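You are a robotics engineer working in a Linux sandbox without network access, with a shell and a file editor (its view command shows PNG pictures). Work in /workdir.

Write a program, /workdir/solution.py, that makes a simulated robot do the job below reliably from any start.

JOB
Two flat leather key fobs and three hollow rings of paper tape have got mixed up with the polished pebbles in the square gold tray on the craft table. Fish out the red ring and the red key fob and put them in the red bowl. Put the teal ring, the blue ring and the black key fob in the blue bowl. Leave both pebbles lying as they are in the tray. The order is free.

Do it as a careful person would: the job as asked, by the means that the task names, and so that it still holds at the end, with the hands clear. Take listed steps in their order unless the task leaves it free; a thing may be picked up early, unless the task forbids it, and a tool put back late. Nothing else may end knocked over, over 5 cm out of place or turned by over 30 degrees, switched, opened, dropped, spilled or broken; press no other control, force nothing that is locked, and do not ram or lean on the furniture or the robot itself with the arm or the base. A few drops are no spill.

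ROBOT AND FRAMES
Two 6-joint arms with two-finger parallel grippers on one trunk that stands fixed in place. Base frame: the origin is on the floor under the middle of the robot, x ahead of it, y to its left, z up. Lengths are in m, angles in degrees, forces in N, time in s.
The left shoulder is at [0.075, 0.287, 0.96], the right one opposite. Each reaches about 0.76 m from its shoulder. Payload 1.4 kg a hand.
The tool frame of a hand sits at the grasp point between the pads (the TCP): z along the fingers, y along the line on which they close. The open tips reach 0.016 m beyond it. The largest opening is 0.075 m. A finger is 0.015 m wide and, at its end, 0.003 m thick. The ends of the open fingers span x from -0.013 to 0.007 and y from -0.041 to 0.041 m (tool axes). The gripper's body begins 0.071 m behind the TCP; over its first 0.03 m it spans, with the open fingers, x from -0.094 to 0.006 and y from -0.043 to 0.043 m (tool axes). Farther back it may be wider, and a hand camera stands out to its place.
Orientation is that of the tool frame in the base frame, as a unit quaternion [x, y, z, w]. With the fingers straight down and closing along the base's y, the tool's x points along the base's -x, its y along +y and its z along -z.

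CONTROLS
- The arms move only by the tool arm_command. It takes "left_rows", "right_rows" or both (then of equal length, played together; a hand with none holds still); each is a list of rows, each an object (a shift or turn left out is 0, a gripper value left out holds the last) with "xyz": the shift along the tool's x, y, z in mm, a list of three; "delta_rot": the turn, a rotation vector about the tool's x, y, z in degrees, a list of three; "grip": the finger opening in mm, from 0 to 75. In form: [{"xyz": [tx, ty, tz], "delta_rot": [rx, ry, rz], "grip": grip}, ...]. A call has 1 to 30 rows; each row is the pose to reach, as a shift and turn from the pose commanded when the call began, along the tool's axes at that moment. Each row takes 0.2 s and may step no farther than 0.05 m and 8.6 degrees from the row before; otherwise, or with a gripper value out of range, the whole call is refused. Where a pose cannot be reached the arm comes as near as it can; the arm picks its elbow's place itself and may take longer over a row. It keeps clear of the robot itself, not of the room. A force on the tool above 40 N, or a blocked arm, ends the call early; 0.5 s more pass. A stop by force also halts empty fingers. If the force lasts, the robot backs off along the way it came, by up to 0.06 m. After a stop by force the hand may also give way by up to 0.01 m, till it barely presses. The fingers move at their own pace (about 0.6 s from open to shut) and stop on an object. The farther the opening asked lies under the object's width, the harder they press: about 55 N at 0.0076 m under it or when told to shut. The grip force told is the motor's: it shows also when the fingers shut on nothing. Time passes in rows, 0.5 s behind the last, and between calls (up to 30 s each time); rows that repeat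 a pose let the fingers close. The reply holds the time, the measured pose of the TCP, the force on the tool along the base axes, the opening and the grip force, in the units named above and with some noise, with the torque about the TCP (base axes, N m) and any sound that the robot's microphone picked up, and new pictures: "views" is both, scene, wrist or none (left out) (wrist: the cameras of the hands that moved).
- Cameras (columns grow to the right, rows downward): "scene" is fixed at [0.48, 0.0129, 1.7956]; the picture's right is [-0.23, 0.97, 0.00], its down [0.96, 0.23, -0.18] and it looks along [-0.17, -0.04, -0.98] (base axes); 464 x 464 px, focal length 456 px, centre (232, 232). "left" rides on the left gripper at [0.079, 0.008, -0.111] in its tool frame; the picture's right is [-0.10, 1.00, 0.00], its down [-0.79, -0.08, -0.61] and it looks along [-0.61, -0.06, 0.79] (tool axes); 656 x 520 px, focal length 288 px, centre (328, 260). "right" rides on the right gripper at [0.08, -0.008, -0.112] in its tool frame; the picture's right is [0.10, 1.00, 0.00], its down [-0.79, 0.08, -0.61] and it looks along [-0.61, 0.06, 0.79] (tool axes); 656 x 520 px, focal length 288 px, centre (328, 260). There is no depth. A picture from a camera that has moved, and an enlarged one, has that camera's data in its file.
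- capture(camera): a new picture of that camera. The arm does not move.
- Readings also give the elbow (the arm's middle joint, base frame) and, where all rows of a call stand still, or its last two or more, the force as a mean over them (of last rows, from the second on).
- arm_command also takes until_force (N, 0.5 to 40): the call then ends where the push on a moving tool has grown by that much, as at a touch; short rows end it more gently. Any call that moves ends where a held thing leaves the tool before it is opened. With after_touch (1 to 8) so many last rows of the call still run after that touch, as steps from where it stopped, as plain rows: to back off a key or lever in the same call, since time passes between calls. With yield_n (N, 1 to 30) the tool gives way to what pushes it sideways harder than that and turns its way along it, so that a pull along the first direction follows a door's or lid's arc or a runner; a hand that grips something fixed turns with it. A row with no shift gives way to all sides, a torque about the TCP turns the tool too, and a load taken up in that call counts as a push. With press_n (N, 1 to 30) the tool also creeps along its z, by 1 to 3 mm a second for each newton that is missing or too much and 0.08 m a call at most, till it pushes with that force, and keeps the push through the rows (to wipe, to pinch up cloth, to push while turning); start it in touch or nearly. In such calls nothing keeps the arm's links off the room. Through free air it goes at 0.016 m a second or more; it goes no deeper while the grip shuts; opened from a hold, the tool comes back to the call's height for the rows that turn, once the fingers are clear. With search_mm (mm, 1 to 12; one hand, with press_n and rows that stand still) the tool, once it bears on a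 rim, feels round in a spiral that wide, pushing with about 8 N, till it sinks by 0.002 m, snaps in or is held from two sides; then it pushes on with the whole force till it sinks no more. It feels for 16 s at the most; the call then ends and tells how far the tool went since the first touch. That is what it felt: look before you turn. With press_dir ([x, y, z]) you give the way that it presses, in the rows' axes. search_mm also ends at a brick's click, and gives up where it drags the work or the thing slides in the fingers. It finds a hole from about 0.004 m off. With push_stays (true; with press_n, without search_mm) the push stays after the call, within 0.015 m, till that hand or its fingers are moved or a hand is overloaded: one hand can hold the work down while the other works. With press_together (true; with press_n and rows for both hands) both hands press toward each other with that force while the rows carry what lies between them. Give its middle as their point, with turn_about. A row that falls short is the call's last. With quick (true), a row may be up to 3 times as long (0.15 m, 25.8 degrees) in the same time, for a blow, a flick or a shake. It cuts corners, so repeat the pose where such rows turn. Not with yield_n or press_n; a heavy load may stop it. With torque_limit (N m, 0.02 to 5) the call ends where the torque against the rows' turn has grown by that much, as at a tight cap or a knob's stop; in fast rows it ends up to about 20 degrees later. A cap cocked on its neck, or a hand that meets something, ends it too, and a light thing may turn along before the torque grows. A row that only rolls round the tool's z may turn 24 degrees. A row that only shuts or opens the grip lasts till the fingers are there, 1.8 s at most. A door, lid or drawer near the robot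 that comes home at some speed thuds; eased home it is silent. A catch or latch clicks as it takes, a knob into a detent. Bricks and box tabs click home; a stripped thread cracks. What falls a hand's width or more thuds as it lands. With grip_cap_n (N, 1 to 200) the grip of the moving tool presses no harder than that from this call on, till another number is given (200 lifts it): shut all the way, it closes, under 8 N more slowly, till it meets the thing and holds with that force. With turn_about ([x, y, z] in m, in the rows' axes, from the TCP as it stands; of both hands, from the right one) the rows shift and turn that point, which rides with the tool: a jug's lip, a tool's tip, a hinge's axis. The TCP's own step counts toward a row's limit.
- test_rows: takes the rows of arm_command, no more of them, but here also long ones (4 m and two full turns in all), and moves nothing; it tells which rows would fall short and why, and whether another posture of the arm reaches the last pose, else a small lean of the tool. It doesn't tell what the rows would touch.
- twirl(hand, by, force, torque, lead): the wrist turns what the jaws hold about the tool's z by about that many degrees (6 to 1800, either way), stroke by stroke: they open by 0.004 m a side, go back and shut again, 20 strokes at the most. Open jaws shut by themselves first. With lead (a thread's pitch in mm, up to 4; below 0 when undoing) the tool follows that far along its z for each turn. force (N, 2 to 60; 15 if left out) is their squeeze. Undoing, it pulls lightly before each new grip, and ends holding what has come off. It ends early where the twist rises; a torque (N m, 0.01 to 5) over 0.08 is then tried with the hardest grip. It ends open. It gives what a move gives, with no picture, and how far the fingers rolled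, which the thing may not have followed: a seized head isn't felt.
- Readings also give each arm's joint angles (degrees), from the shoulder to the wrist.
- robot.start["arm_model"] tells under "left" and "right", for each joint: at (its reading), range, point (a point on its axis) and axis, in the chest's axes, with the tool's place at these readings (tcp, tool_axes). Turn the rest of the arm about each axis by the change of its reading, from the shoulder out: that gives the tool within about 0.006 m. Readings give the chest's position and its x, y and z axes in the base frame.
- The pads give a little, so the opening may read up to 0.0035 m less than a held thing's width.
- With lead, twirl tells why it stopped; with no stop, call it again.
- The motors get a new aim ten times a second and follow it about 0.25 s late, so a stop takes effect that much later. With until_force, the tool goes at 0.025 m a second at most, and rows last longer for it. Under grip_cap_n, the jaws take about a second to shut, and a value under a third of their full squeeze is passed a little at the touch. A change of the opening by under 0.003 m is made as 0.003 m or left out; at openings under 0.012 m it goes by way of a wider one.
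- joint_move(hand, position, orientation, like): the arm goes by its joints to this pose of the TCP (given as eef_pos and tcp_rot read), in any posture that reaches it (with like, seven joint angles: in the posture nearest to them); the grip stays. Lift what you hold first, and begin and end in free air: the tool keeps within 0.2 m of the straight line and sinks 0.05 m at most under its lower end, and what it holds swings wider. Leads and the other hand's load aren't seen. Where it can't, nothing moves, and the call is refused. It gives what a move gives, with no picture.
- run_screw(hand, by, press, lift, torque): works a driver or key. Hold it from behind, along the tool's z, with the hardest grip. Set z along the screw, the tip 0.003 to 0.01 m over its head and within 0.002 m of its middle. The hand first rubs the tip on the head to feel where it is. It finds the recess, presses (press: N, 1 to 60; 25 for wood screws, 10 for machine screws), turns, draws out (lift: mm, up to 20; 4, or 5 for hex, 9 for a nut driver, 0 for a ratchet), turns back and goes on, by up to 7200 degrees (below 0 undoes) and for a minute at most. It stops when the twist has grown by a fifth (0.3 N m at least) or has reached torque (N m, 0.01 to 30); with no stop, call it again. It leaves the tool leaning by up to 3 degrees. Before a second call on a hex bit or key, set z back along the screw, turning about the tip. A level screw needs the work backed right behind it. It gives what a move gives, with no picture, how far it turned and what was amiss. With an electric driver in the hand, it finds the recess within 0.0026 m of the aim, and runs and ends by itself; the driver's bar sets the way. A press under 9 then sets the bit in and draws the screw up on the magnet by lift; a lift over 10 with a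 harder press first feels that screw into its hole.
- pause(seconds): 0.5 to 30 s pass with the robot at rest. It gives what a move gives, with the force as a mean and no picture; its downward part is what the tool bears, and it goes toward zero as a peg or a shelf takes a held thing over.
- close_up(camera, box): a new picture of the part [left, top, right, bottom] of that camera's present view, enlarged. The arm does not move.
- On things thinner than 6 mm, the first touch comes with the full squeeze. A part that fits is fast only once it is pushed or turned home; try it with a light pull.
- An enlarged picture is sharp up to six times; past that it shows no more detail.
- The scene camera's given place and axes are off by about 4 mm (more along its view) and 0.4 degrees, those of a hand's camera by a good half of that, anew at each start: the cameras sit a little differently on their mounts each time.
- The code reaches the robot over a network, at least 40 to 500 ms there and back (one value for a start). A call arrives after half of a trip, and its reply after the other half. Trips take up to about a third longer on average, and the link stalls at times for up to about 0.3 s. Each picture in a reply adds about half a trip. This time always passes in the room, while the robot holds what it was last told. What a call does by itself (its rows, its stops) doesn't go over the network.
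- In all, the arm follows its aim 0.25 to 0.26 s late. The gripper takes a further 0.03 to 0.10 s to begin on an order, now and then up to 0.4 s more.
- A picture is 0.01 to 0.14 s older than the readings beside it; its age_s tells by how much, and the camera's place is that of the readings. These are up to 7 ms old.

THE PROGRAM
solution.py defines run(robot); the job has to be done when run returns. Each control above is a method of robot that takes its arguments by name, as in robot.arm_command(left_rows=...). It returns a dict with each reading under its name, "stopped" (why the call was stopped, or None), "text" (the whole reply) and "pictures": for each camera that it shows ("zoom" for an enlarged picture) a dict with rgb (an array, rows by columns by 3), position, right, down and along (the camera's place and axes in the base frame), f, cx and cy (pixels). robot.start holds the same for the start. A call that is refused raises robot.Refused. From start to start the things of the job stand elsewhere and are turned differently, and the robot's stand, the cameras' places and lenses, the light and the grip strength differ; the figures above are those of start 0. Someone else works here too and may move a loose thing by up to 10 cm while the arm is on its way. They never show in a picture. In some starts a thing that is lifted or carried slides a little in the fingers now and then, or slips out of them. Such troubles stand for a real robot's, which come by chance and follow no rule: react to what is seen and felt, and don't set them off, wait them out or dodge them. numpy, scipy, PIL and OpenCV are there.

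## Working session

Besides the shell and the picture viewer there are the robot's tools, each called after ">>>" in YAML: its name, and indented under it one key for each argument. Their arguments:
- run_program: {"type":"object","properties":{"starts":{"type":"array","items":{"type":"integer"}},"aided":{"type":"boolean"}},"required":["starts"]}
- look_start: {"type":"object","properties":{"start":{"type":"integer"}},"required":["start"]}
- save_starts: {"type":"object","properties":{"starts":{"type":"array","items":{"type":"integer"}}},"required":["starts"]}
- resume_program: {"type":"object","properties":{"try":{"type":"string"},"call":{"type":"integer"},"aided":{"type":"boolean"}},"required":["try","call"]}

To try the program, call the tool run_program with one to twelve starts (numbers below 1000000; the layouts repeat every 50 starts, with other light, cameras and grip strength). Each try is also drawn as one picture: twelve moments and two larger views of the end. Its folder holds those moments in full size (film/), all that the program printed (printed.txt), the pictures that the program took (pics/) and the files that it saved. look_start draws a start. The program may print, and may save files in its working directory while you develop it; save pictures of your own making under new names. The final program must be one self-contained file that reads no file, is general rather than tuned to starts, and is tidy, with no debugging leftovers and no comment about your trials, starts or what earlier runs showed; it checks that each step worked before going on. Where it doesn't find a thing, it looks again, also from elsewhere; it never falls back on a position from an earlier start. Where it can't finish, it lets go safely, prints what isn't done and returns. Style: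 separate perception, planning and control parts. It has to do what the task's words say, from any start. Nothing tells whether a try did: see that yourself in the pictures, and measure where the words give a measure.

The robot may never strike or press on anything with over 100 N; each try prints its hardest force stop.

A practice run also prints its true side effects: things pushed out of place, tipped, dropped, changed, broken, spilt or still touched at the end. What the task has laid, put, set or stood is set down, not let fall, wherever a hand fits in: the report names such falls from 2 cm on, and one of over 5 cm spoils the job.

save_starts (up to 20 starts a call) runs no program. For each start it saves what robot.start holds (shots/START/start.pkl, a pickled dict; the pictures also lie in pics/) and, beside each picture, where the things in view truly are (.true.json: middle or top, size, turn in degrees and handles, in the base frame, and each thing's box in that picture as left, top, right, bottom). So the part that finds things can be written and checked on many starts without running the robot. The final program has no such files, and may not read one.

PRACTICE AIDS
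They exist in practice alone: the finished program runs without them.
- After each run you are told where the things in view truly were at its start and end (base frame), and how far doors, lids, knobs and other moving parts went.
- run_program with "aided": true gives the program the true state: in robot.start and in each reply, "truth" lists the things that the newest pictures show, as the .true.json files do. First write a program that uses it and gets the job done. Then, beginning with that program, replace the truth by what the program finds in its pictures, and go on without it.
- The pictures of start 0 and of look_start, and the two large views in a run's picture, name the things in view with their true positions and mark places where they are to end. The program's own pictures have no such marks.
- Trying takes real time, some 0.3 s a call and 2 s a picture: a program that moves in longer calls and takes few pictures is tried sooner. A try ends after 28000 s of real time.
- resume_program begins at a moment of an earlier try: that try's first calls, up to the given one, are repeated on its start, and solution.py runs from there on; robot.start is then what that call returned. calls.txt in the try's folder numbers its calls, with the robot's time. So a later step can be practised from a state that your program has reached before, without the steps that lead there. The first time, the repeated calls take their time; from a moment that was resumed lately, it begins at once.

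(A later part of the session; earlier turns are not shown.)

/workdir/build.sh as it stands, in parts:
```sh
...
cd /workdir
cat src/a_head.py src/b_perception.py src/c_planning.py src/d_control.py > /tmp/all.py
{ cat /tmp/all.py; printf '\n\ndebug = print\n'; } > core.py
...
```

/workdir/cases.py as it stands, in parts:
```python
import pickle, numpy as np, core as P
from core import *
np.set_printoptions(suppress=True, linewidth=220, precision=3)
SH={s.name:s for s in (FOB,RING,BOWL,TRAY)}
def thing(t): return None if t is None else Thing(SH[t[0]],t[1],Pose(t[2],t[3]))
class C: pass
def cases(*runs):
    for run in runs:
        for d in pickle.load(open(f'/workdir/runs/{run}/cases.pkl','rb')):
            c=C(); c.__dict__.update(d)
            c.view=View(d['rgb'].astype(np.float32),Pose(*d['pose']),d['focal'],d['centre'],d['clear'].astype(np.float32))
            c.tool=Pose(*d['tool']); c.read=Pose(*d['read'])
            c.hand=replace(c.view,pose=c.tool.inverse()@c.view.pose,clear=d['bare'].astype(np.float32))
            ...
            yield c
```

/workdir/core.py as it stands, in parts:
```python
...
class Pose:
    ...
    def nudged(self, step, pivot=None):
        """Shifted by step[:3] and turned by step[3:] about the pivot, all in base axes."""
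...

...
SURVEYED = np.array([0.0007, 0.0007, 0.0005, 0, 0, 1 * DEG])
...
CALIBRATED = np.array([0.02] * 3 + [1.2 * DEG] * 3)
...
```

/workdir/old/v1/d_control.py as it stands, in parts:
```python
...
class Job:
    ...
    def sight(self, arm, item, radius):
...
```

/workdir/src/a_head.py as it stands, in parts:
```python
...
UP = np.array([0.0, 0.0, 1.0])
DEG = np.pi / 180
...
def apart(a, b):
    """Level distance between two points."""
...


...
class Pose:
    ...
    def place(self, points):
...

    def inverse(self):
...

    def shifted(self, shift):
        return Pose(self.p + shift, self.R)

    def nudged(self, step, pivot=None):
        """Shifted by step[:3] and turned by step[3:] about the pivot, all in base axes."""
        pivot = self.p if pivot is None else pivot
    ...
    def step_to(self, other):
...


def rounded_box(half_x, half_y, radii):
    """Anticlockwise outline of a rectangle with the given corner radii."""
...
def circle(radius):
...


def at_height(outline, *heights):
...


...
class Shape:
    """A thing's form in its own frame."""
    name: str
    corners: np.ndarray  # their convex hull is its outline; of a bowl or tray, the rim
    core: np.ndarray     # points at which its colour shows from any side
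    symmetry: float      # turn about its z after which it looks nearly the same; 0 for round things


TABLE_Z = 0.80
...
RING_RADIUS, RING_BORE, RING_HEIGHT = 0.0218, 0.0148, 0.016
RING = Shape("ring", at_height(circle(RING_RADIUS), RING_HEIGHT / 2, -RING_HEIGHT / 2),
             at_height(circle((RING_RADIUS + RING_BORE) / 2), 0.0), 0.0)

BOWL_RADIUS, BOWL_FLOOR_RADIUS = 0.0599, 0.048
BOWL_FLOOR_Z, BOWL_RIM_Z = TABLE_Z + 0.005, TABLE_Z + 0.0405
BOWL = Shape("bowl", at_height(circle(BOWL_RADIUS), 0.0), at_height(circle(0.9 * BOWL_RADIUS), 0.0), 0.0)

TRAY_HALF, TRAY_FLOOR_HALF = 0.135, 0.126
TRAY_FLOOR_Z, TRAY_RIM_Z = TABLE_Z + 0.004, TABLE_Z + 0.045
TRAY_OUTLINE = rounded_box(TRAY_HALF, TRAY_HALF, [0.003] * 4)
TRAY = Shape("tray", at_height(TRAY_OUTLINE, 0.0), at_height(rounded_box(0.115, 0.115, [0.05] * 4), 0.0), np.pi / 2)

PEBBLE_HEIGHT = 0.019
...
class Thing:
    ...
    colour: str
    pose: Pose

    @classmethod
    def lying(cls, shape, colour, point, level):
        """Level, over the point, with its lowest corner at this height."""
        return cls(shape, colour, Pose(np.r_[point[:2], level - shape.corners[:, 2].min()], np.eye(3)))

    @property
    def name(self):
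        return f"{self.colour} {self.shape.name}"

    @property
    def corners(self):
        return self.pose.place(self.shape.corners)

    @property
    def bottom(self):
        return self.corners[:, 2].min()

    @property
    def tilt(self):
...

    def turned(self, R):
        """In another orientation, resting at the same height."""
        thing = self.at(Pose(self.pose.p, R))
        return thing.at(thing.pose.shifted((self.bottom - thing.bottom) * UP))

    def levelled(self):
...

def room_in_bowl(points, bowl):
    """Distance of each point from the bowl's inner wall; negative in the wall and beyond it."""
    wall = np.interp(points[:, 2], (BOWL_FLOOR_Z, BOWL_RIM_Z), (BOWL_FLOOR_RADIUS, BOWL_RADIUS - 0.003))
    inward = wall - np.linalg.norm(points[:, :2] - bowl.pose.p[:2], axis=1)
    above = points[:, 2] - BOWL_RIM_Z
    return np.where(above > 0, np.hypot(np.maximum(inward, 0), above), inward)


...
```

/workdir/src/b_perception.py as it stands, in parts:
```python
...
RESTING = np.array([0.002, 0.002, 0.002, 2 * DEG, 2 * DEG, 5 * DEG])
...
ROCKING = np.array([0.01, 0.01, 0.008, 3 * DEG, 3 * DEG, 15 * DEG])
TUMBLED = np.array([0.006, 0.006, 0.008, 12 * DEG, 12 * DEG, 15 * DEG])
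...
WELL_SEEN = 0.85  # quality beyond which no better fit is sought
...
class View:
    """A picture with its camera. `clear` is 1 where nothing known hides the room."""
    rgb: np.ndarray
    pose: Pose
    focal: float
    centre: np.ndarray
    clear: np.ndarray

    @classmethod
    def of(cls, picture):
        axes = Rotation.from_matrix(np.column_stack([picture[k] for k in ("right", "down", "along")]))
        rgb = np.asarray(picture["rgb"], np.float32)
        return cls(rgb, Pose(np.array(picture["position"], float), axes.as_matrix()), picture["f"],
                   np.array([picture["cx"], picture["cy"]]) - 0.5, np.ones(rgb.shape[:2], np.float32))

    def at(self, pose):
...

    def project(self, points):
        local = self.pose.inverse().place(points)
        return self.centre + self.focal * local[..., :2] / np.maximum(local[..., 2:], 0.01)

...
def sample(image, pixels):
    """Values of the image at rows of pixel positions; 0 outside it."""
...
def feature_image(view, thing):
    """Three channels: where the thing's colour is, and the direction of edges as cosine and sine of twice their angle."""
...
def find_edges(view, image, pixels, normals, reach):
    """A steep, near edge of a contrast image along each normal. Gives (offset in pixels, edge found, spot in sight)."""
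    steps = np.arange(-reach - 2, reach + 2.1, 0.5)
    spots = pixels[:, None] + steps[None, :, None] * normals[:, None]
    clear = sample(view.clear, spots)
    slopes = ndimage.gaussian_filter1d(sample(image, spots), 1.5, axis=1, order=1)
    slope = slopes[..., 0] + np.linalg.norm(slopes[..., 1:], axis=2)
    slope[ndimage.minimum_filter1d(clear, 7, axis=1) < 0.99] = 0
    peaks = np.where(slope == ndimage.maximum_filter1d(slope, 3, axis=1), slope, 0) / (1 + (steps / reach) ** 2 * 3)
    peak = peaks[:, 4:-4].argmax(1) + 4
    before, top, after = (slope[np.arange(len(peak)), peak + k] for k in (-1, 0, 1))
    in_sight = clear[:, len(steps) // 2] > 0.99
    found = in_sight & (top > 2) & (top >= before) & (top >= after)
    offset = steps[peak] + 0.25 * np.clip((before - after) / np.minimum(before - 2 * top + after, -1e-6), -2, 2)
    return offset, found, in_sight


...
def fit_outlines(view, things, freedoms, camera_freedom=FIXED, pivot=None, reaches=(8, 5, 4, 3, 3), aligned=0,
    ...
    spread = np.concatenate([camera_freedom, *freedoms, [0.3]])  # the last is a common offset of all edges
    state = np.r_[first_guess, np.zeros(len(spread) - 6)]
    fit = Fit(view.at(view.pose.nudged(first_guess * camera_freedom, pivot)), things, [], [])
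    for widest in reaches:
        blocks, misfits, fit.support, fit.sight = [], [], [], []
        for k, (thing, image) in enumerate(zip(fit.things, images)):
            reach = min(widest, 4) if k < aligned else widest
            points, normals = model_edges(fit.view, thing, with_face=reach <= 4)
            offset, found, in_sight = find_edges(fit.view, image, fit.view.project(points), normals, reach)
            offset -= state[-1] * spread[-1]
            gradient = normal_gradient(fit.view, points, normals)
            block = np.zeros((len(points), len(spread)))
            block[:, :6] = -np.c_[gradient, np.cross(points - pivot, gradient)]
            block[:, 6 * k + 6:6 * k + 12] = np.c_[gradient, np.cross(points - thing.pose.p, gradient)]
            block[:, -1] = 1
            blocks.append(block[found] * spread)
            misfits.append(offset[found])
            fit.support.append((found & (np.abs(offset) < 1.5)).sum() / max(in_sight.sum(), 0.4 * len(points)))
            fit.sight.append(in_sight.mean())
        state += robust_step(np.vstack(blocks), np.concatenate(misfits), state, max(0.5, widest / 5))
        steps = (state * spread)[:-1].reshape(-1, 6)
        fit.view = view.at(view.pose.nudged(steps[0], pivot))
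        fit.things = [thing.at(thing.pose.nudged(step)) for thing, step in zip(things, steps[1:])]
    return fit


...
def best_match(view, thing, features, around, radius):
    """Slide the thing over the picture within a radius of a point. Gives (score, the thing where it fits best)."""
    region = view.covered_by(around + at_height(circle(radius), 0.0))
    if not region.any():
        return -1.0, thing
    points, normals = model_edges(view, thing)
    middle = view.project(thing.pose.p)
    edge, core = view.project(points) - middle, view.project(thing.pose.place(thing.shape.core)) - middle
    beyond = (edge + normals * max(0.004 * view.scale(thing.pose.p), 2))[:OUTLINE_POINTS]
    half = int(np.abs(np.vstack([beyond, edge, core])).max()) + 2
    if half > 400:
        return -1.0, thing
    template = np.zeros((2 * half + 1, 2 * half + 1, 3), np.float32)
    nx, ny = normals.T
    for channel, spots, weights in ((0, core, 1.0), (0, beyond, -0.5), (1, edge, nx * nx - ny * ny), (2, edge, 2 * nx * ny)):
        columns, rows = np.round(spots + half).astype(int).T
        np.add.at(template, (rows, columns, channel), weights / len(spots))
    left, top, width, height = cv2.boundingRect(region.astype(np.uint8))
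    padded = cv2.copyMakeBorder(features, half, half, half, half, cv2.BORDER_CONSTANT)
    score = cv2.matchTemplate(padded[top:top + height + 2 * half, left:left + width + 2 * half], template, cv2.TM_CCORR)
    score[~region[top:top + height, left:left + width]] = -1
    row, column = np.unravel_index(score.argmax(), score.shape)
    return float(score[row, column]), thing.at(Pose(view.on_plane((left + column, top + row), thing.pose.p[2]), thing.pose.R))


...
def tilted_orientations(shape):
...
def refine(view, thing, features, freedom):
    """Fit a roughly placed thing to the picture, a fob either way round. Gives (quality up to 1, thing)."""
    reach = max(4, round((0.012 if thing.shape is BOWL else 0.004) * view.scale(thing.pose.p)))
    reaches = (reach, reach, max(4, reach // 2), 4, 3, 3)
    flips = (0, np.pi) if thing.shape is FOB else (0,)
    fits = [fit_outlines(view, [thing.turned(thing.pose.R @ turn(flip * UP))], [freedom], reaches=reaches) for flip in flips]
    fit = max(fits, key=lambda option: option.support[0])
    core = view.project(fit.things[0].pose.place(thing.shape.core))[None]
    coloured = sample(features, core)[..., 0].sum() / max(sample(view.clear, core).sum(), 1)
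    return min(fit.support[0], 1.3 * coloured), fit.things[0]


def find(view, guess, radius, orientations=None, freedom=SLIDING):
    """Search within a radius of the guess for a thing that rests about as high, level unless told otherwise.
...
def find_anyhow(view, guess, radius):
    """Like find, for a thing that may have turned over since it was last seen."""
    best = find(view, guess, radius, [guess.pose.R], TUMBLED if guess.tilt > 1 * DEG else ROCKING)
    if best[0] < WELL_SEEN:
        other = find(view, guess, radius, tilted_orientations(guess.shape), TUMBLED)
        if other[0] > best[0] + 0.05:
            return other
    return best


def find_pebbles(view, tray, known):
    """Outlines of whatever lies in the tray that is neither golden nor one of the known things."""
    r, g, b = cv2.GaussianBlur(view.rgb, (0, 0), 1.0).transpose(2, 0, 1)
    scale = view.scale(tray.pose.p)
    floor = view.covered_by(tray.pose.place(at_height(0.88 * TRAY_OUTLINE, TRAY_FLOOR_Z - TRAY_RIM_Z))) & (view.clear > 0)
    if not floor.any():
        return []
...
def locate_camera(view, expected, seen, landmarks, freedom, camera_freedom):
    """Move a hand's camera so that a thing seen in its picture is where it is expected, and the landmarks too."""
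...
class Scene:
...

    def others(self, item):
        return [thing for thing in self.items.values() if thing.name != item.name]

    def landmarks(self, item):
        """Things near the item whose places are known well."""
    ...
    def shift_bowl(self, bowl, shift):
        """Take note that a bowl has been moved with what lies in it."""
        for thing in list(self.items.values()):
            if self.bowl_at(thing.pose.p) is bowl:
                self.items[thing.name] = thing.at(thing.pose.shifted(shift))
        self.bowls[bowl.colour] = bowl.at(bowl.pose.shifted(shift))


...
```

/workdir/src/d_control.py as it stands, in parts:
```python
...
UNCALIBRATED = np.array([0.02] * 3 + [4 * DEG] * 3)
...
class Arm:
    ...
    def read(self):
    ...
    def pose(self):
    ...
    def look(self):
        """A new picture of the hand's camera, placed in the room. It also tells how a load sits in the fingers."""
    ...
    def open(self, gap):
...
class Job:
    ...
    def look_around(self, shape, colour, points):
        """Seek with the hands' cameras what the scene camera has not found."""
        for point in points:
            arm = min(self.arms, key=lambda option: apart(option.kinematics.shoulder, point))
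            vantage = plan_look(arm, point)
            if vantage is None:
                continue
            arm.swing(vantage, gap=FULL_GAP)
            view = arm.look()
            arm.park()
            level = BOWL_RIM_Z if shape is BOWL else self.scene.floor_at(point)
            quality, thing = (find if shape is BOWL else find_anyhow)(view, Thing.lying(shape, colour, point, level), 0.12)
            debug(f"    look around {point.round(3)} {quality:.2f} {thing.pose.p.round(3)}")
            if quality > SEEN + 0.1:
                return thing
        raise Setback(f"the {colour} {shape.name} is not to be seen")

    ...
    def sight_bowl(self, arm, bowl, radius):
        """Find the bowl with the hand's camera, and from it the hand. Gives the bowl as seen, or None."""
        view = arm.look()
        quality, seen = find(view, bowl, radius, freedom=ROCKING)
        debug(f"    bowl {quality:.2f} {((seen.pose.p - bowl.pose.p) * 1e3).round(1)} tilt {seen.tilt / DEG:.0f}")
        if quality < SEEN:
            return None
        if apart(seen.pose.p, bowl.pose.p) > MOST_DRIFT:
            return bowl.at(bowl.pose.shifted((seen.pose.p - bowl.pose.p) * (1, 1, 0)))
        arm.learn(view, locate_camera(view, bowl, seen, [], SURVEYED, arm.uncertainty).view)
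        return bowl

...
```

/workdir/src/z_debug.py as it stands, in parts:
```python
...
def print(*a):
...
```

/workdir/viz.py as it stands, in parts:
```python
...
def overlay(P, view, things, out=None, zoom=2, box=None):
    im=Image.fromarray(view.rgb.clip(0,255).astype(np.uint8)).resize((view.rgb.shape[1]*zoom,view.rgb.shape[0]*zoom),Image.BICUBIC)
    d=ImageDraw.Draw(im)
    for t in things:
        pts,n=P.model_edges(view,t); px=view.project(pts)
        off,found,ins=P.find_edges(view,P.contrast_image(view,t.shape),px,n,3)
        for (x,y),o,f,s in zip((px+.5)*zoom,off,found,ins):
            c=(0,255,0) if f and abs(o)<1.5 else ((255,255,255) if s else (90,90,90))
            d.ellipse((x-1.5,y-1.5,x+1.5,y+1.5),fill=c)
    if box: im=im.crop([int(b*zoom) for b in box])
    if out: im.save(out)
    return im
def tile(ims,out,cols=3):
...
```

View /tmp/o1.png

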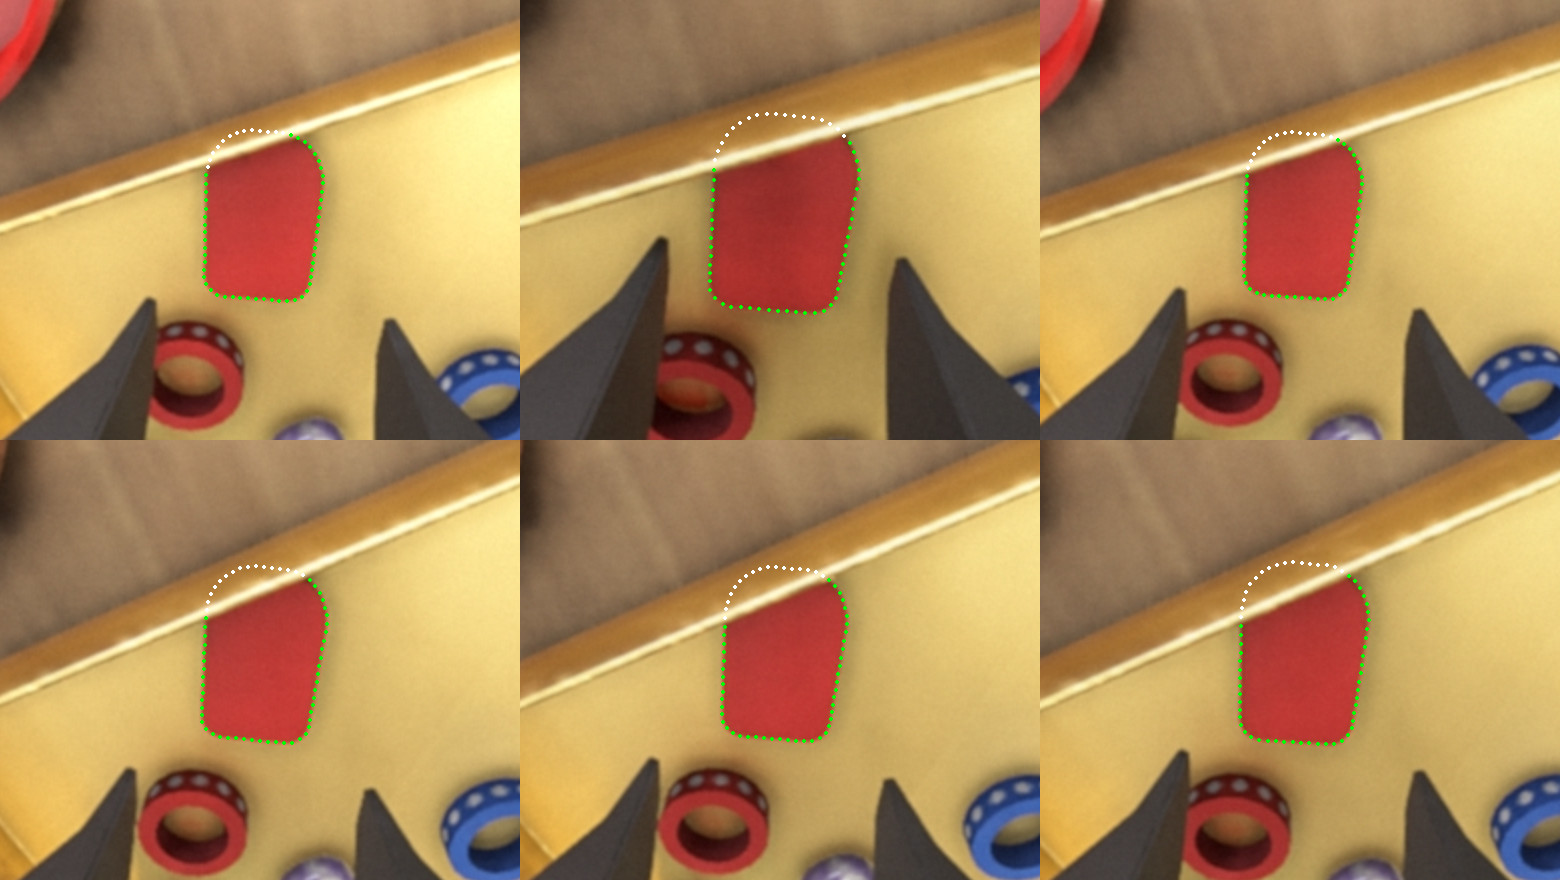

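View /tmp/o2.png

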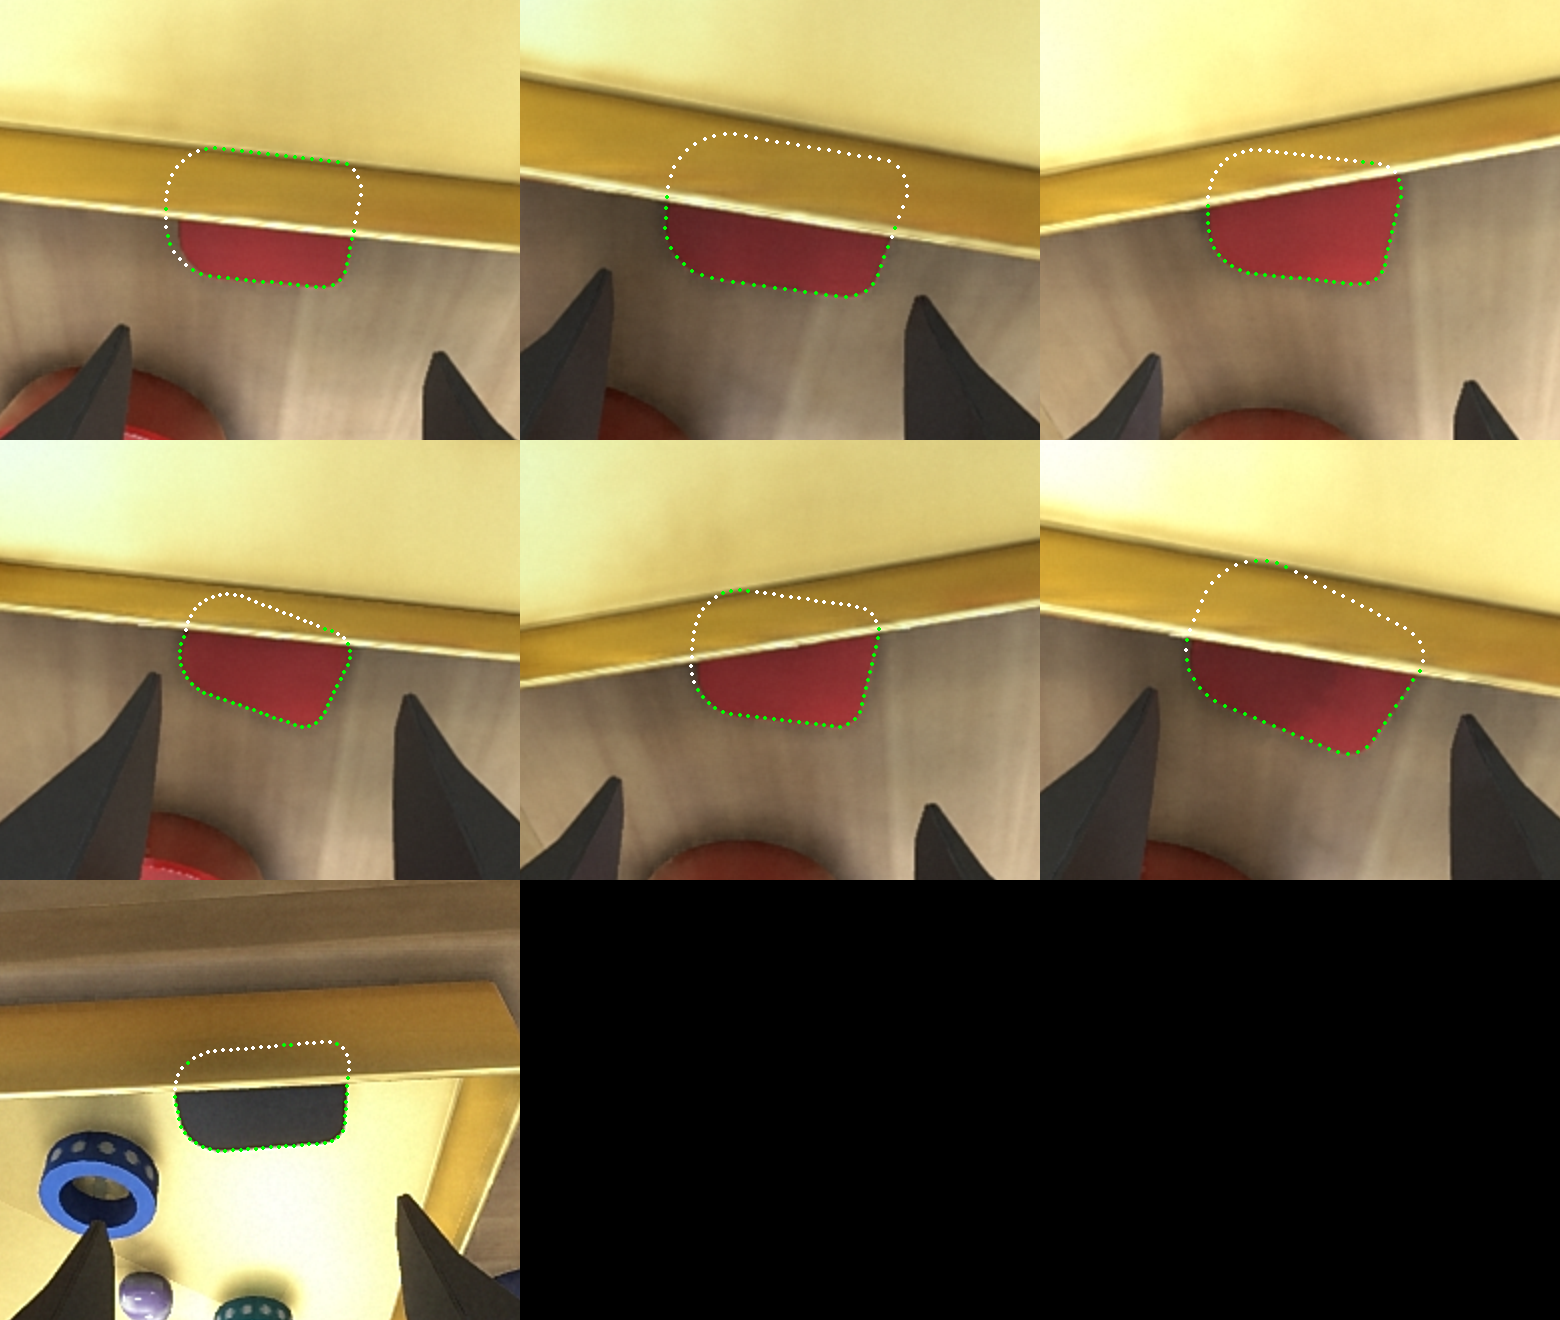

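```bash
cd /workdir && python3 - <<'EOF'
import re
def sub(path, old, new):
    s=open(path).read(); assert s.count(old)==1,(path,old,s.count(old)); open(path,'w').write(s.replace(old,new))
A,B,C,D=['src/'+n for n in('a_head.py','b_perception.py','c_planning.py','d_control.py')]
sub(A,'''    symmetry: float      # turn about its z after which it looks nearly the same; 0 for round things
''','''    symmetry: float      # turn about its z after which it looks nearly the same; 0 for round things
    wall: tuple = ()     # of a hollow thing: its inner and outer half width, its bottom and its top
''')
sub(A,'''             at_height(circle((RING_RADIUS + RING_BORE) / 2), 0.0), 0.0)
''','''             at_height(circle((RING_RADIUS + RING_BORE) / 2), 0.0), 0.0,
             (RING_BORE, RING_RADIUS, -RING_HEIGHT / 2, RING_HEIGHT / 2))
''')
sub(A,'''at_height(circle(0.9 * BOWL_RADIUS), 0.0), 0.0)
''','''at_height(circle(0.9 * BOWL_RADIUS), 0.0), 0.0,
             (BOWL_RADIUS - 0.003, BOWL_RADIUS, TABLE_Z - BOWL_RIM_Z, 0.0))
''')
sub(A,'''at_height(rounded_box(0.115, 0.115, [0.05] * 4), 0.0), np.pi / 2)
''','''at_height(rounded_box(0.115, 0.115, [0.05] * 4), 0.0), np.pi / 2,
             (TRAY_HALF - 0.004, TRAY_HALF, TABLE_Z - TRAY_RIM_Z, 0.0))
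''')
sub(A,'''    def turned(self, R):
''','''    def shifted(self, shift):
        return self.at(self.pose.shifted(shift))

    def turned(self, R):
''')
sub(A,'''        return thing.at(thing.pose.shifted((self.bottom - thing.bottom) * UP))
''','''        return thing.shifted((self.bottom - thing.bottom) * UP)
''')
sub(A,'''* UP)))


def room_in_bowl''','''* UP)))

    def hides(self, points, eye):
        """Which of the points its wall hides from the eye, or nearly so."""
        inner, outer, bottom, top = self.shape.wall
        own = self.pose.inverse()
        points, rays = own.place(points)[..., None, :], (own.place(eye) - own.place(points))[..., None, :]
        shares = np.clip((np.linspace(bottom, top, 5) - points[..., 2]) / (rays[..., 2] + 1e-9), 0, 1)
        passing = points[..., :2] + shares[..., None] * rays[..., :2]
        widths = np.linalg.norm(passing, np.inf if self.shape.symmetry else 2, axis=-1)
        return (np.ptp(shares, axis=-1) > 0) & (widths.min(-1) < outer + 0.002) & (widths.max(-1) > inner - 0.002)


def in_sight(thing, points, eye, screens):
    """Which of these points of the thing are not hidden from the eye by any other of the screens."""
    hidden = np.zeros(np.broadcast(points, eye).shape[:-1], bool)
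    for screen in screens:
        if screen.name != thing.name:
            hidden |= screen.hides(points, eye)
    return ~hidden


def room_in_bowl''')

sub(B,'''    """A picture with its camera. `clear` is 1 where nothing known hides the room."""
    rgb: np.ndarray
    pose: Pose
    focal: float
    centre: np.ndarray
    clear: np.ndarray
''','''    """A picture with its camera."""
    rgb: np.ndarray
    pose: Pose
    focal: float
    centre: np.ndarray
    clear: np.ndarray    # 1 where the picture is of use, 0 where it shows the hand or the like
    screens: tuple = ()  # the things whose walls may hide others
''')
sub(B,'''    def project(self, points):
''','''    def behind(self, screens):
        return replace(self, screens=tuple(screens))

    def shows(self, thing, points):
        return in_sight(thing, points, self.pose.p, self.screens)

    def project(self, points):
''')
sub(B,'''    in_sight = clear[:, len(steps) // 2] > 0.99
    found = in_sight & (top > 2) & (top >= before) & (top >= after)
''','''    usable = clear[:, len(steps) // 2] > 0.99
    found = usable & (top > 2) & (top >= before) & (top >= after)
''')
sub(B,"    return offset, found, in_sight\n","    return offset, found, usable\n")
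sub(B,"Gives (offset in pixels, edge found, spot in sight).","Gives (offset in pixels, edge found, spot is clear).")
sub(B,'''            offset, found, in_sight = find_edges(fit.view, image, fit.view.project(points), normals, reach)
''','''            offset, found, clear = find_edges(fit.view, image, fit.view.project(points), normals, reach)
            shown = clear & fit.view.shows(thing, points)
            found &= shown
''')
sub(B,'''max(in_sight.sum(), 0.4 * len(points)))
            fit.sight.append(in_sight.mean())''','''max(shown.sum(), 0.35 * len(points)))
            fit.sight.append(shown.mean())''')
sub(B,'''    middle = view.project(thing.pose.p)
    edge, core = view.project(points) - middle, view.project(thing.pose.place(thing.shape.core)) - middle
''','''    inside, middle = thing.pose.place(thing.shape.core), view.project(thing.pose.p)
    edge, core = view.project(points) - middle, view.project(inside) - middle
    edge_shown, core_shown = view.shows(thing, points), view.shows(thing, inside)
''')
sub(B,'''    for channel, spots, weights in ((0, core, 1.0), (0, beyond, -0.5), (1, edge, nx * nx - ny * ny), (2, edge, 2 * nx * ny)):
        columns, rows = np.round(spots + half).astype(int).T
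        np.add.at(template, (rows, columns, channel), weights / len(spots))
''','''    for channel, spots, shown, weights in ((0, core, core_shown, 1.0), (0, beyond, np.ones(len(beyond)), -0.5),
                                           (1, edge, edge_shown, nx * nx - ny * ny), (2, edge, edge_shown, 2 * nx * ny)):
        columns, rows = np.round(spots + half).astype(int).T
        np.add.at(template, (rows, columns, channel), weights * shown / max(shown.sum(), len(spots) / 2))
''')
sub(B,'''    core = view.project(fit.things[0].pose.place(thing.shape.core))[None]
    coloured = sample(features, core)[..., 0].sum() / max(sample(view.clear, core).sum(), 1)
''','''    inside = fit.things[0].pose.place(thing.shape.core)
    core, shown = view.project(inside)[None], view.shows(thing, inside)
    coloured = sample(features, core)[0, :, 0] @ shown / max(sample(view.clear, core)[0] @ shown, 0.2 * len(inside))
''')
sub(B,'''    best = find(view, guess, radius, [guess.pose.R], TUMBLED if guess.tilt > 1 * DEG else ROCKING)
    if best[0] < WELL_SEEN:
        other = find(view, guess, radius, tilted_orientations(guess.shape), TUMBLED)
        if other[0] > best[0] + 0.05:
            return other
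    return best
''','''    best = find(view, guess, radius, [guess.pose.R], TUMBLED if guess.tilt > 1 * DEG else ROCKING)
    if best[0] < WELL_SEEN:
        other = find(view, guess, radius, tilted_orientations(guess.shape), TUMBLED)
        if other[0] > best[0] + 0.15:
            return other
    return best


def recognise(view, item, radius):
    """Like find_anyhow, where the item is taken to be in its place and the camera to be off."""
    _, rough = best_match(view, item, feature_image(view, item), item.pose.p, radius)
    view = view.behind(screen.shifted(rough.pose.p - item.pose.p) for screen in view.screens)
    return find_anyhow(view, rough, radius)
''')
sub(B,'''    def others(self, item):
''','''    @property
    def screens(self):
        return [thing for thing in (self.tray, *self.bowls.values(), *self.items.values()) if thing.shape.wall]

    def others(self, item):
''')
sub(B,"thing.at(thing.pose.shifted(shift))","thing.shifted(shift)")
sub(B,"bowl.at(bowl.pose.shifted(shift))","bowl.shifted(shift)")
sub(D,'''        view = arm.look()
        quality, seen = find_anyhow(view, item, radius)
''','''        view = arm.look().behind(self.scene.screens)
        quality, seen = recognise(view, item, radius)
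''')
sub(D,"bowl.at(bowl.pose.shifted((seen.pose.p - bowl.pose.p) * (1, 1, 0)))","bowl.shifted((seen.pose.p - bowl.pose.p) * (1, 1, 0))")
EOF
./build.sh && cat > t13.py <<'EOF'
from cases import *; from viz import *; import sys
ims=[]
for spec in sys.argv[2:]:
  run,ks=spec.split(':'); ks=[int(k) for k in ks.split(',')]
  for c in cases(run):
    if c.k not in ks: continue
    sc=Scene(c.tray,{b.colour:b for b in c.bowls},{i.name:i for i in c.items})
    t=min(c.items,key=lambda b:apart(b.pose.p,c.tool.p))
    v=c.view.behind(sc.screens)
    q,seen=recognise(v,t,0.03)
    level=t.tilt<DEG and seen.tilt<8*DEG
    exp=t.at(Pose(t.pose.p,(seen.levelled() if level else seen).pose.R))
    marks=sc.landmarks(t)
    fit=locate_camera(v,exp,seen,marks,RESTING if level else TUMBLED,UNCALIBRATED)
    tool=fit.view.pose@c.hand.pose.inverse()
    print(c.run,c.k,t.name,round(q,2),((seen.pose.p-t.pose.p)*1e3).round(1),round(seen.tilt/DEG),'sup',np.round(fit.support,2),'sight',np.round(fit.sight,2),'err',(c.read.step_to(tool)*np.repeat([1e3,1/DEG],3)).round(1))
    m=c.view.project(seen.pose.p)
    ims.append(overlay(P,fit.view,fit.things,box=(m[0]-130,max(m[1]-110,0),m[0]+130,max(m[1]-110,0)+220)))
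tile(ims,sys.argv[1],3)
EOF
sed -i 's/^        for (x,y),o,f,s in zip/        ins=ins\&view.shows(t,pts); found=found\&ins\n        for (x,y),o,f,s in zip/' viz.py
python3 t13.py /tmp/o1.png 006_start5:36,39,54,83,108,112 && python3 t13.py /tmp/o2.png 006_start7:39,44,61,64,80,84,169; grep -e error -e 'log.*right' runs/006_start7/debug.txt | head -30
```

```text
006_start5 36 red key fob 1.0 [ 1.8 -1.5 -2.3] 0 sup [1.   0.89 0.85 0.8 ] sight [0.73 0.66 0.37 0.3 ] err [ -2.1 -12.8   0.5  -0.4   1.4   4. ]
006_start5 39 red key fob 1.0 [ 0.7 -0.  -0.9] 0 sup [1.   0.94 0.32 0.45] sight [0.67 0.47 0.12 0.17] err [ -3.2 -12.4   0.9  -0.8   1.1   4. ]
006_start5 54 red key fob 1.0 [-0.7  1.4 -1.9] 1 sup [1.   0.92 0.87 0.8 ] sight [0.72 0.75 0.37 0.31] err [ -1.7 -13.2   0.3  -0.3   1.3   4. ]
006_start5 83 red key fob 1.0 [ 0.7  2.8 -2.1] 1 sup [1.   0.9  0.89 0.67] sight [0.7  0.87 0.74 0.27] err [ -2.2 -14.7   0.9  -0.8   1.3   4. ]
006_start5 108 red key fob 1.0 [ 0.6  0.2 -1.4] 1 sup [1.   0.91 0.89 0.67] sight [0.67 0.85 0.72 0.28] err [ -2.8 -14.7   0.9  -0.6   1.1   4.1]
006_start5 112 red key fob 1.0 [ 0.6  0.4 -0.8] 1 sup [1.   0.92 0.87 0.58] sight [0.67 0.75 0.66 0.22] err [ -2.6 -15.1  -0.1  -0.4   1.2   4.1]
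006_start7 39 red key fob 1.0 [-4.6 -4.8 -0.2] 0 sup [1.   0.54 0.71] sight [0.44 0.2  0.25] err [ 6.3 -6.3 -1.  -0.6  3.7 -4.2]
006_start7 44 red key fob 1.0 [ 1.7 -0.4  2.1] 1 sup [1.   0.18 0.09] sight [0.42 0.06 0.03] err [ 2.7 -4.1 -0.2 -0.3  2.4 -4.1]
006_start7 61 red key fob 1.0 [-2.1  5.   1.8] 1 sup [1.   0.   0.96] sight [0.56 0.   0.44] err [  2.7 -10.6  -0.7   0.7   1.5  -3.3]
006_start7 64 red key fob 1.0 [ 1.8 -9.1 -4.6] 0 sup [1.   0.92 0.31] sight [0.55 0.87 0.11] err [ 4.3 -5.2 -0.2 -0.4  3.  -3.9]
006_start7 80 red key fob 1.0 [ 0.9 -7.5 -5.7] 1 sup [1. 0. 1.] sight [0.53 0.   0.47] err [ 3.5 -9.5 -0.4  0.3  1.7 -3.6]
006_start7 84 red key fob 1.0 [ 0.1 -3.2 -1.2] 0 sup [1.   0.87 0.  ] sight [0.48 0.31 0.  ] err [ 4.  -6.1 -0.2  0.2  2.2 -3.1]
006_start7 169 black key fob 1.0 [17.1  5.4 -3.1] 1 sup [1.   0.99 0.98] sight [0.47 1.   0.79] err [ -7.9 -15.4   3.   -4.9  -3.2   0.5]
      [log 10 ['right'] ]
    error [  0.5 -13.8  -1.3] [ 0.4  2.9 -3.4] mount 0.96
      [log 15 ['right'] ]
    error [ -0.1 -13.8  -1.4] [-0.1  3.  -3.4] mount 0.96
      [log 39 ['right'] ]
    error [ 5.4 -5.6  1.9] [ 0.4  3.1 -4.1] mount 0.96
      [log 44 ['right'] ]
    error [ 2.9 -3.5  0.5] [-0.3  3.  -4.4] mount 1.00
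      [log 61 ['right'] ]
    error [  3.8 -15.2  -7. ] [-0.7  1.4 -4. ] mount 1.00
      [log 64 ['right'] ]
    error [ 4.1 -5.3 -0.3] [-0.4  2.8 -3.8] mount 1.00
      [log 80 ['right'] ]
    error [ 3.3 -9.6 -1.9] [-0.2  1.6 -3.5] mount 1.00
      [log 84 ['right'] ]
    error [ 4.6 -6.  -0.9] [ 0.  2. -3.] mount 1.00
      [log 97 ['right'] ]
    error [ 0.4 -1.9 -5.5] [ 2.7  1.9 -3.5] mount 1.00
      [log 100 ['right'] ]
    error [ 0.4 -1.7 -5.2] [ 3.   2.  -3.3] mount 1.00
      [log 119 ['right'] ]
    error [-3.9 -7.8 -6.1] [ 1.7  2.9 -2.6] mount 1.00
      [log 123 ['right'] ]
    error [-1.3 -8.8 -6.3] [ 1.9  2.9 -2.6] mount 1.00
      [log 137 ['right'] ]
    error [-2.  -3.2 -2.1] [ 2.3  3.4 -3.2] mount 1.00
      [log 141 ['right'] ]
    error [-2.1 -3.3 -1.8] [ 2.   3.4 -3. ] mount 1.00
    error [  9.2 -10.2   0.8] [-4.1 -3.7  0. ] mount 1.00
    error [ -8.1 -15.4   2.9] [-4.9 -3.3  0.5] mount 1.00
```

```bash
cd /workdir && cat > t11.py <<'EOF'
# stress test: hand-camera sightings from perturbed beliefs
from cases import *; import sys
rng=np.random.default_rng(0)
what=sys.argv[1]; runs=sys.argv[2:]
for c in cases(*runs):
    if (c.load is None)!=(what=='item'): continue
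    sc=Scene(c.tray,{b.colour:b for b in c.bowls},{i.name:i for i in c.items})
    if c.load: t=min(c.bowls,key=lambda b:apart(b.pose.p,c.tool.p)); marks=[]
    else:
        t=min(c.items,key=lambda b:apart(b.pose.p,c.tool.p)); marks=sc.landmarks(t)
    qs=[];ps=[]
    for k in range(5):
        step=np.r_[rng.normal(size=3)*0.005,rng.normal(size=3)*(1.2 if c.load else 2.5)*DEG]*(k>0)
        v=c.view.at(c.view.pose.nudged(step,c.tool.p))
        if not c.load: v=v.behind(sc.screens)
        q,seen=find(v,t,0.12,freedom=ROCKING) if c.load else recognise(v,t,0.03)
        fit=locate_camera(v,t,seen,marks,SURVEYED if c.load else (RESTING if seen.tilt<12*DEG else TUMBLED),CALIBRATED if c.load else UNCALIBRATED)
        qs.append(q+(seen.tilt>12*DEG)*10); ps.append((fit.view.pose@c.hand.pose.inverse()).p-fit.things[0].pose.p)
    ps=np.array(ps); d=np.linalg.norm(ps-np.median(ps,0),axis=1)*1e3
    if d.max()>1.5 or min(qs)<0.85 or max(qs)>2: print(c.run,c.k,t.name,np.round(qs,2),d.round(1))
EOF
export OMP_NUM_THREADS=1; (time python3 t11.py item 006_start5 006_start1 006_start3 005_start0 > /tmp/a.txt) 2>&1 | grep real & (time python3 t11.py item 006_start7 006_start4 006_start6 005_start2 005_start19 > /tmp/b.txt) 2>&1 | grep real; wait; cat /tmp/a.txt /tmp/b.txt
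```

```text
real	1m16.026s
real	1m23.191s
006_start5 36 red key fob [1. 1. 1. 1. 1.] [0.1 0.1 0.1 0.  2.7]
006_start5 257 black key fob [10.74 10.21 10.23  0.32 10.77] [46.8 56.8 61.8 15.7 35.1]
006_start5 303 teal ring [0.99 0.97 0.97 0.97 0.97] [0.  0.  0.1 4.6 0.2]
006_start5 337 blue ring [0.95 0.96 0.96 0.95 0.96] [0.6 0.1 0.2 2.2 0.4]
006_start1 14 red key fob [1.   1.   1.   1.   0.91] [0.  0.  0.  0.  1.7]
006_start1 95 black key fob [1.   1.   0.92 1.   1.  ] [0.  0.  2.4 0.  0. ]
006_start3 49 red ring [0.96 0.96 0.96 0.96 0.96] [0.  0.  1.7 0.  1.7]
006_start3 120 teal ring [0.98 0.99 0.98 0.98 0.99] [0.  0.1 5.6 0.  0. ]
005_start0 109 teal ring [0.97 0.96 0.97 0.97 0.97] [0.  9.7 0.  0.  0.1]
005_start0 142 blue ring [0.94 0.94 0.96 0.94 0.94] [0.2 0.8 1.7 1.  1.2]
006_start7 39 red key fob [1.   1.   1.   1.   0.97] [0.1 0.7 0.4 0.3 2.2]
006_start7 84 red key fob [1.   0.78 0.94 1.   1.  ] [0.5 6.1 0.5 5.3 4.1]
006_start7 161 black key fob [ 0.36  0.98 10.56  0.65 10.34] [36.2 38.2 12.5 13.  18. ]
006_start7 209 teal ring [0.98 0.98 0.99 0.99 0.98] [0.1 1.4 0.2 3.8 0. ]
006_start7 213 teal ring [0.98 0.97 0.97 0.59 0.97] [ 0.4  0.6  0.4 24.   1.8]
006_start4 80 black key fob [1.   1.   0.85 1.   0.92] [0.  0.3 0.  0.2 0. ]
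006_start4 117 teal ring [0.98 0.98 0.97 0.97 0.98] [0.1 0.  0.1 1.2 1.8]
006_start6 119 teal ring [0.97 0.97 0.97 0.98 0.98] [2.2 0.4 0.  1.  1.1]
006_start6 123 teal ring [0.99 0.99 0.99 0.99 0.99] [0.1 3.2 0.1 0.  3.3]
006_start6 149 blue ring [0.98 0.97 0.98 0.98 0.97] [1.  0.8 1.7 0.3 0.2]
005_start2 109 teal ring [0.96 0.61 0.95 0.96 0.61] [ 1.7 18.2  1.9  1.8 13.5]
005_start19 45 red ring [0. 0. 0. 0. 0.] [ 7.8  6.4  1.2  1.6 90.8]
005_start19 133 teal ring [0.99 0.98 0.98 0.99 0.99] [0.  1.3 0.  0.  1.8]
```

```bash
cd /workdir && cat > t14.py <<'EOF'
from cases import *; from viz import *; import sys
rng=np.random.default_rng(1)
ims=[]
for spec in sys.argv[2:]:
  run,ks=spec.split(':'); ks=[int(k) for k in ks.split(',')]
  for c in cases(run):
    if c.k not in ks: continue
    sc=Scene(c.tray,{b.colour:b for b in c.bowls},{i.name:i for i in c.items})
    t=min(c.items,key=lambda b:apart(b.pose.p,c.tool.p)); res=[]
    for k in range(16):
        step=np.r_[rng.normal(size=3)*0.005,rng.normal(size=3)*2.5*DEG]*(k>0)
        v=c.view.at(c.view.pose.nudged(step,c.tool.p)).behind(sc.screens)
        q,seen=recognise(v,t,0.03); res.append((q,seen,v,step))
    print(run,c.k,t.name,np.round([r[0] for r in res],2))
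    res.sort(key=lambda r:r[0])
    for q,seen,v,step in (res[0],res[-1]):
        print('  ',round(q,2),((seen.pose.p-t.pose.p)*1e3).round(),round(seen.tilt/DEG),(step*np.repeat([1e3,1/DEG],3)).round())
        m=v.project(seen.pose.p)
        ims.append(overlay(P,v,[seen],box=(m[0]-100,max(m[1]-100,0),m[0]+100,max(m[1]-100,0)+200)))
tile(ims,sys.argv[1],4)
EOF
python3 t14.py /tmp/o1.png 006_start5:257,303 006_start7:161,213 005_start2:109 005_start0:109
```

```text
006_start5 257 black key fob [0.74 0.76 0.64 0.31 0.   0.77 0.2  0.21 0.64 0.18 0.81 0.75 0.74 0.22 0.78 0.83]
   0.0 [10. 21.  3.] 0 [-14.  -9.  -1.  -1.   1.   1.]
   0.83 [-31. -18.  26.] 70 [ 4.  1. -0. -1.  3. -6.]
006_start5 303 teal ring [0.99 0.97 0.97 0.99 0.97 0.99 0.97 0.97 0.97 0.97 0.97 0.97 0.99 0.97 0.97 0.97]
   0.97 [1. 3. 6.] 2 [-1.  3.  6.  1. -2. -4.]
   0.99 [-2. -1. -0.] 1 [-3. -1. -0.  0. -0.  0.]
006_start7 161 black key fob [0.36 0.   0.94 0.37 0.8  0.94 0.21 0.67 0.38 0.89 0.41 0.83 0.34 0.57 0.54 0.88]
   0.0 [  8. -61.  -4.] 2 [ 3. -5.  9.  5. -3.  1.]
   0.94 [-32.   3.  17.] 42 [-3. -0. -6.  5. -2. -1.]
006_start7 213 teal ring [0.98 0.65 0.97 0.98 0.97 0.97 0.97 0.98 0.67 0.96 0.97 0.97 0.97 0.97 0.8  0.97]
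   0.65 [-10.   6.  -3.] 2 [ 1.  1. -4.  2.  4. -1.]
   0.98 [ 4. -1.  1.] 4 [ 6.  0.  2. -3.  2. -0.]
005_start2 109 teal ring [0.96 0.95 0.97 0.64 0.58 0.97 0.97 0.94 0.95 0.97 0.95 0.95 0.96 0.96 0.94 0.96]
   0.58 [-3. 15. -3.] 2 [  6.  -5. -11.   2.  -3.  -1.]
   0.97 [-7. -7. -4.] 4 [-6. -6. -3. -2.  3.  3.]
005_start0 109 teal ring [0.97 0.98 0.97 0.97 0.97 0.97 0.98 0.97 0.97 0.97 0.98 0.97 0.97 0.97 0.97 0.97]
   0.97 [ 1. -1.  0.] 0 [-0.  0.  0.  0.  0. -0.]
   0.98 [ 2.  7. -5.] 1 [ 0.  5. -5.  2. -0.  3.]
```

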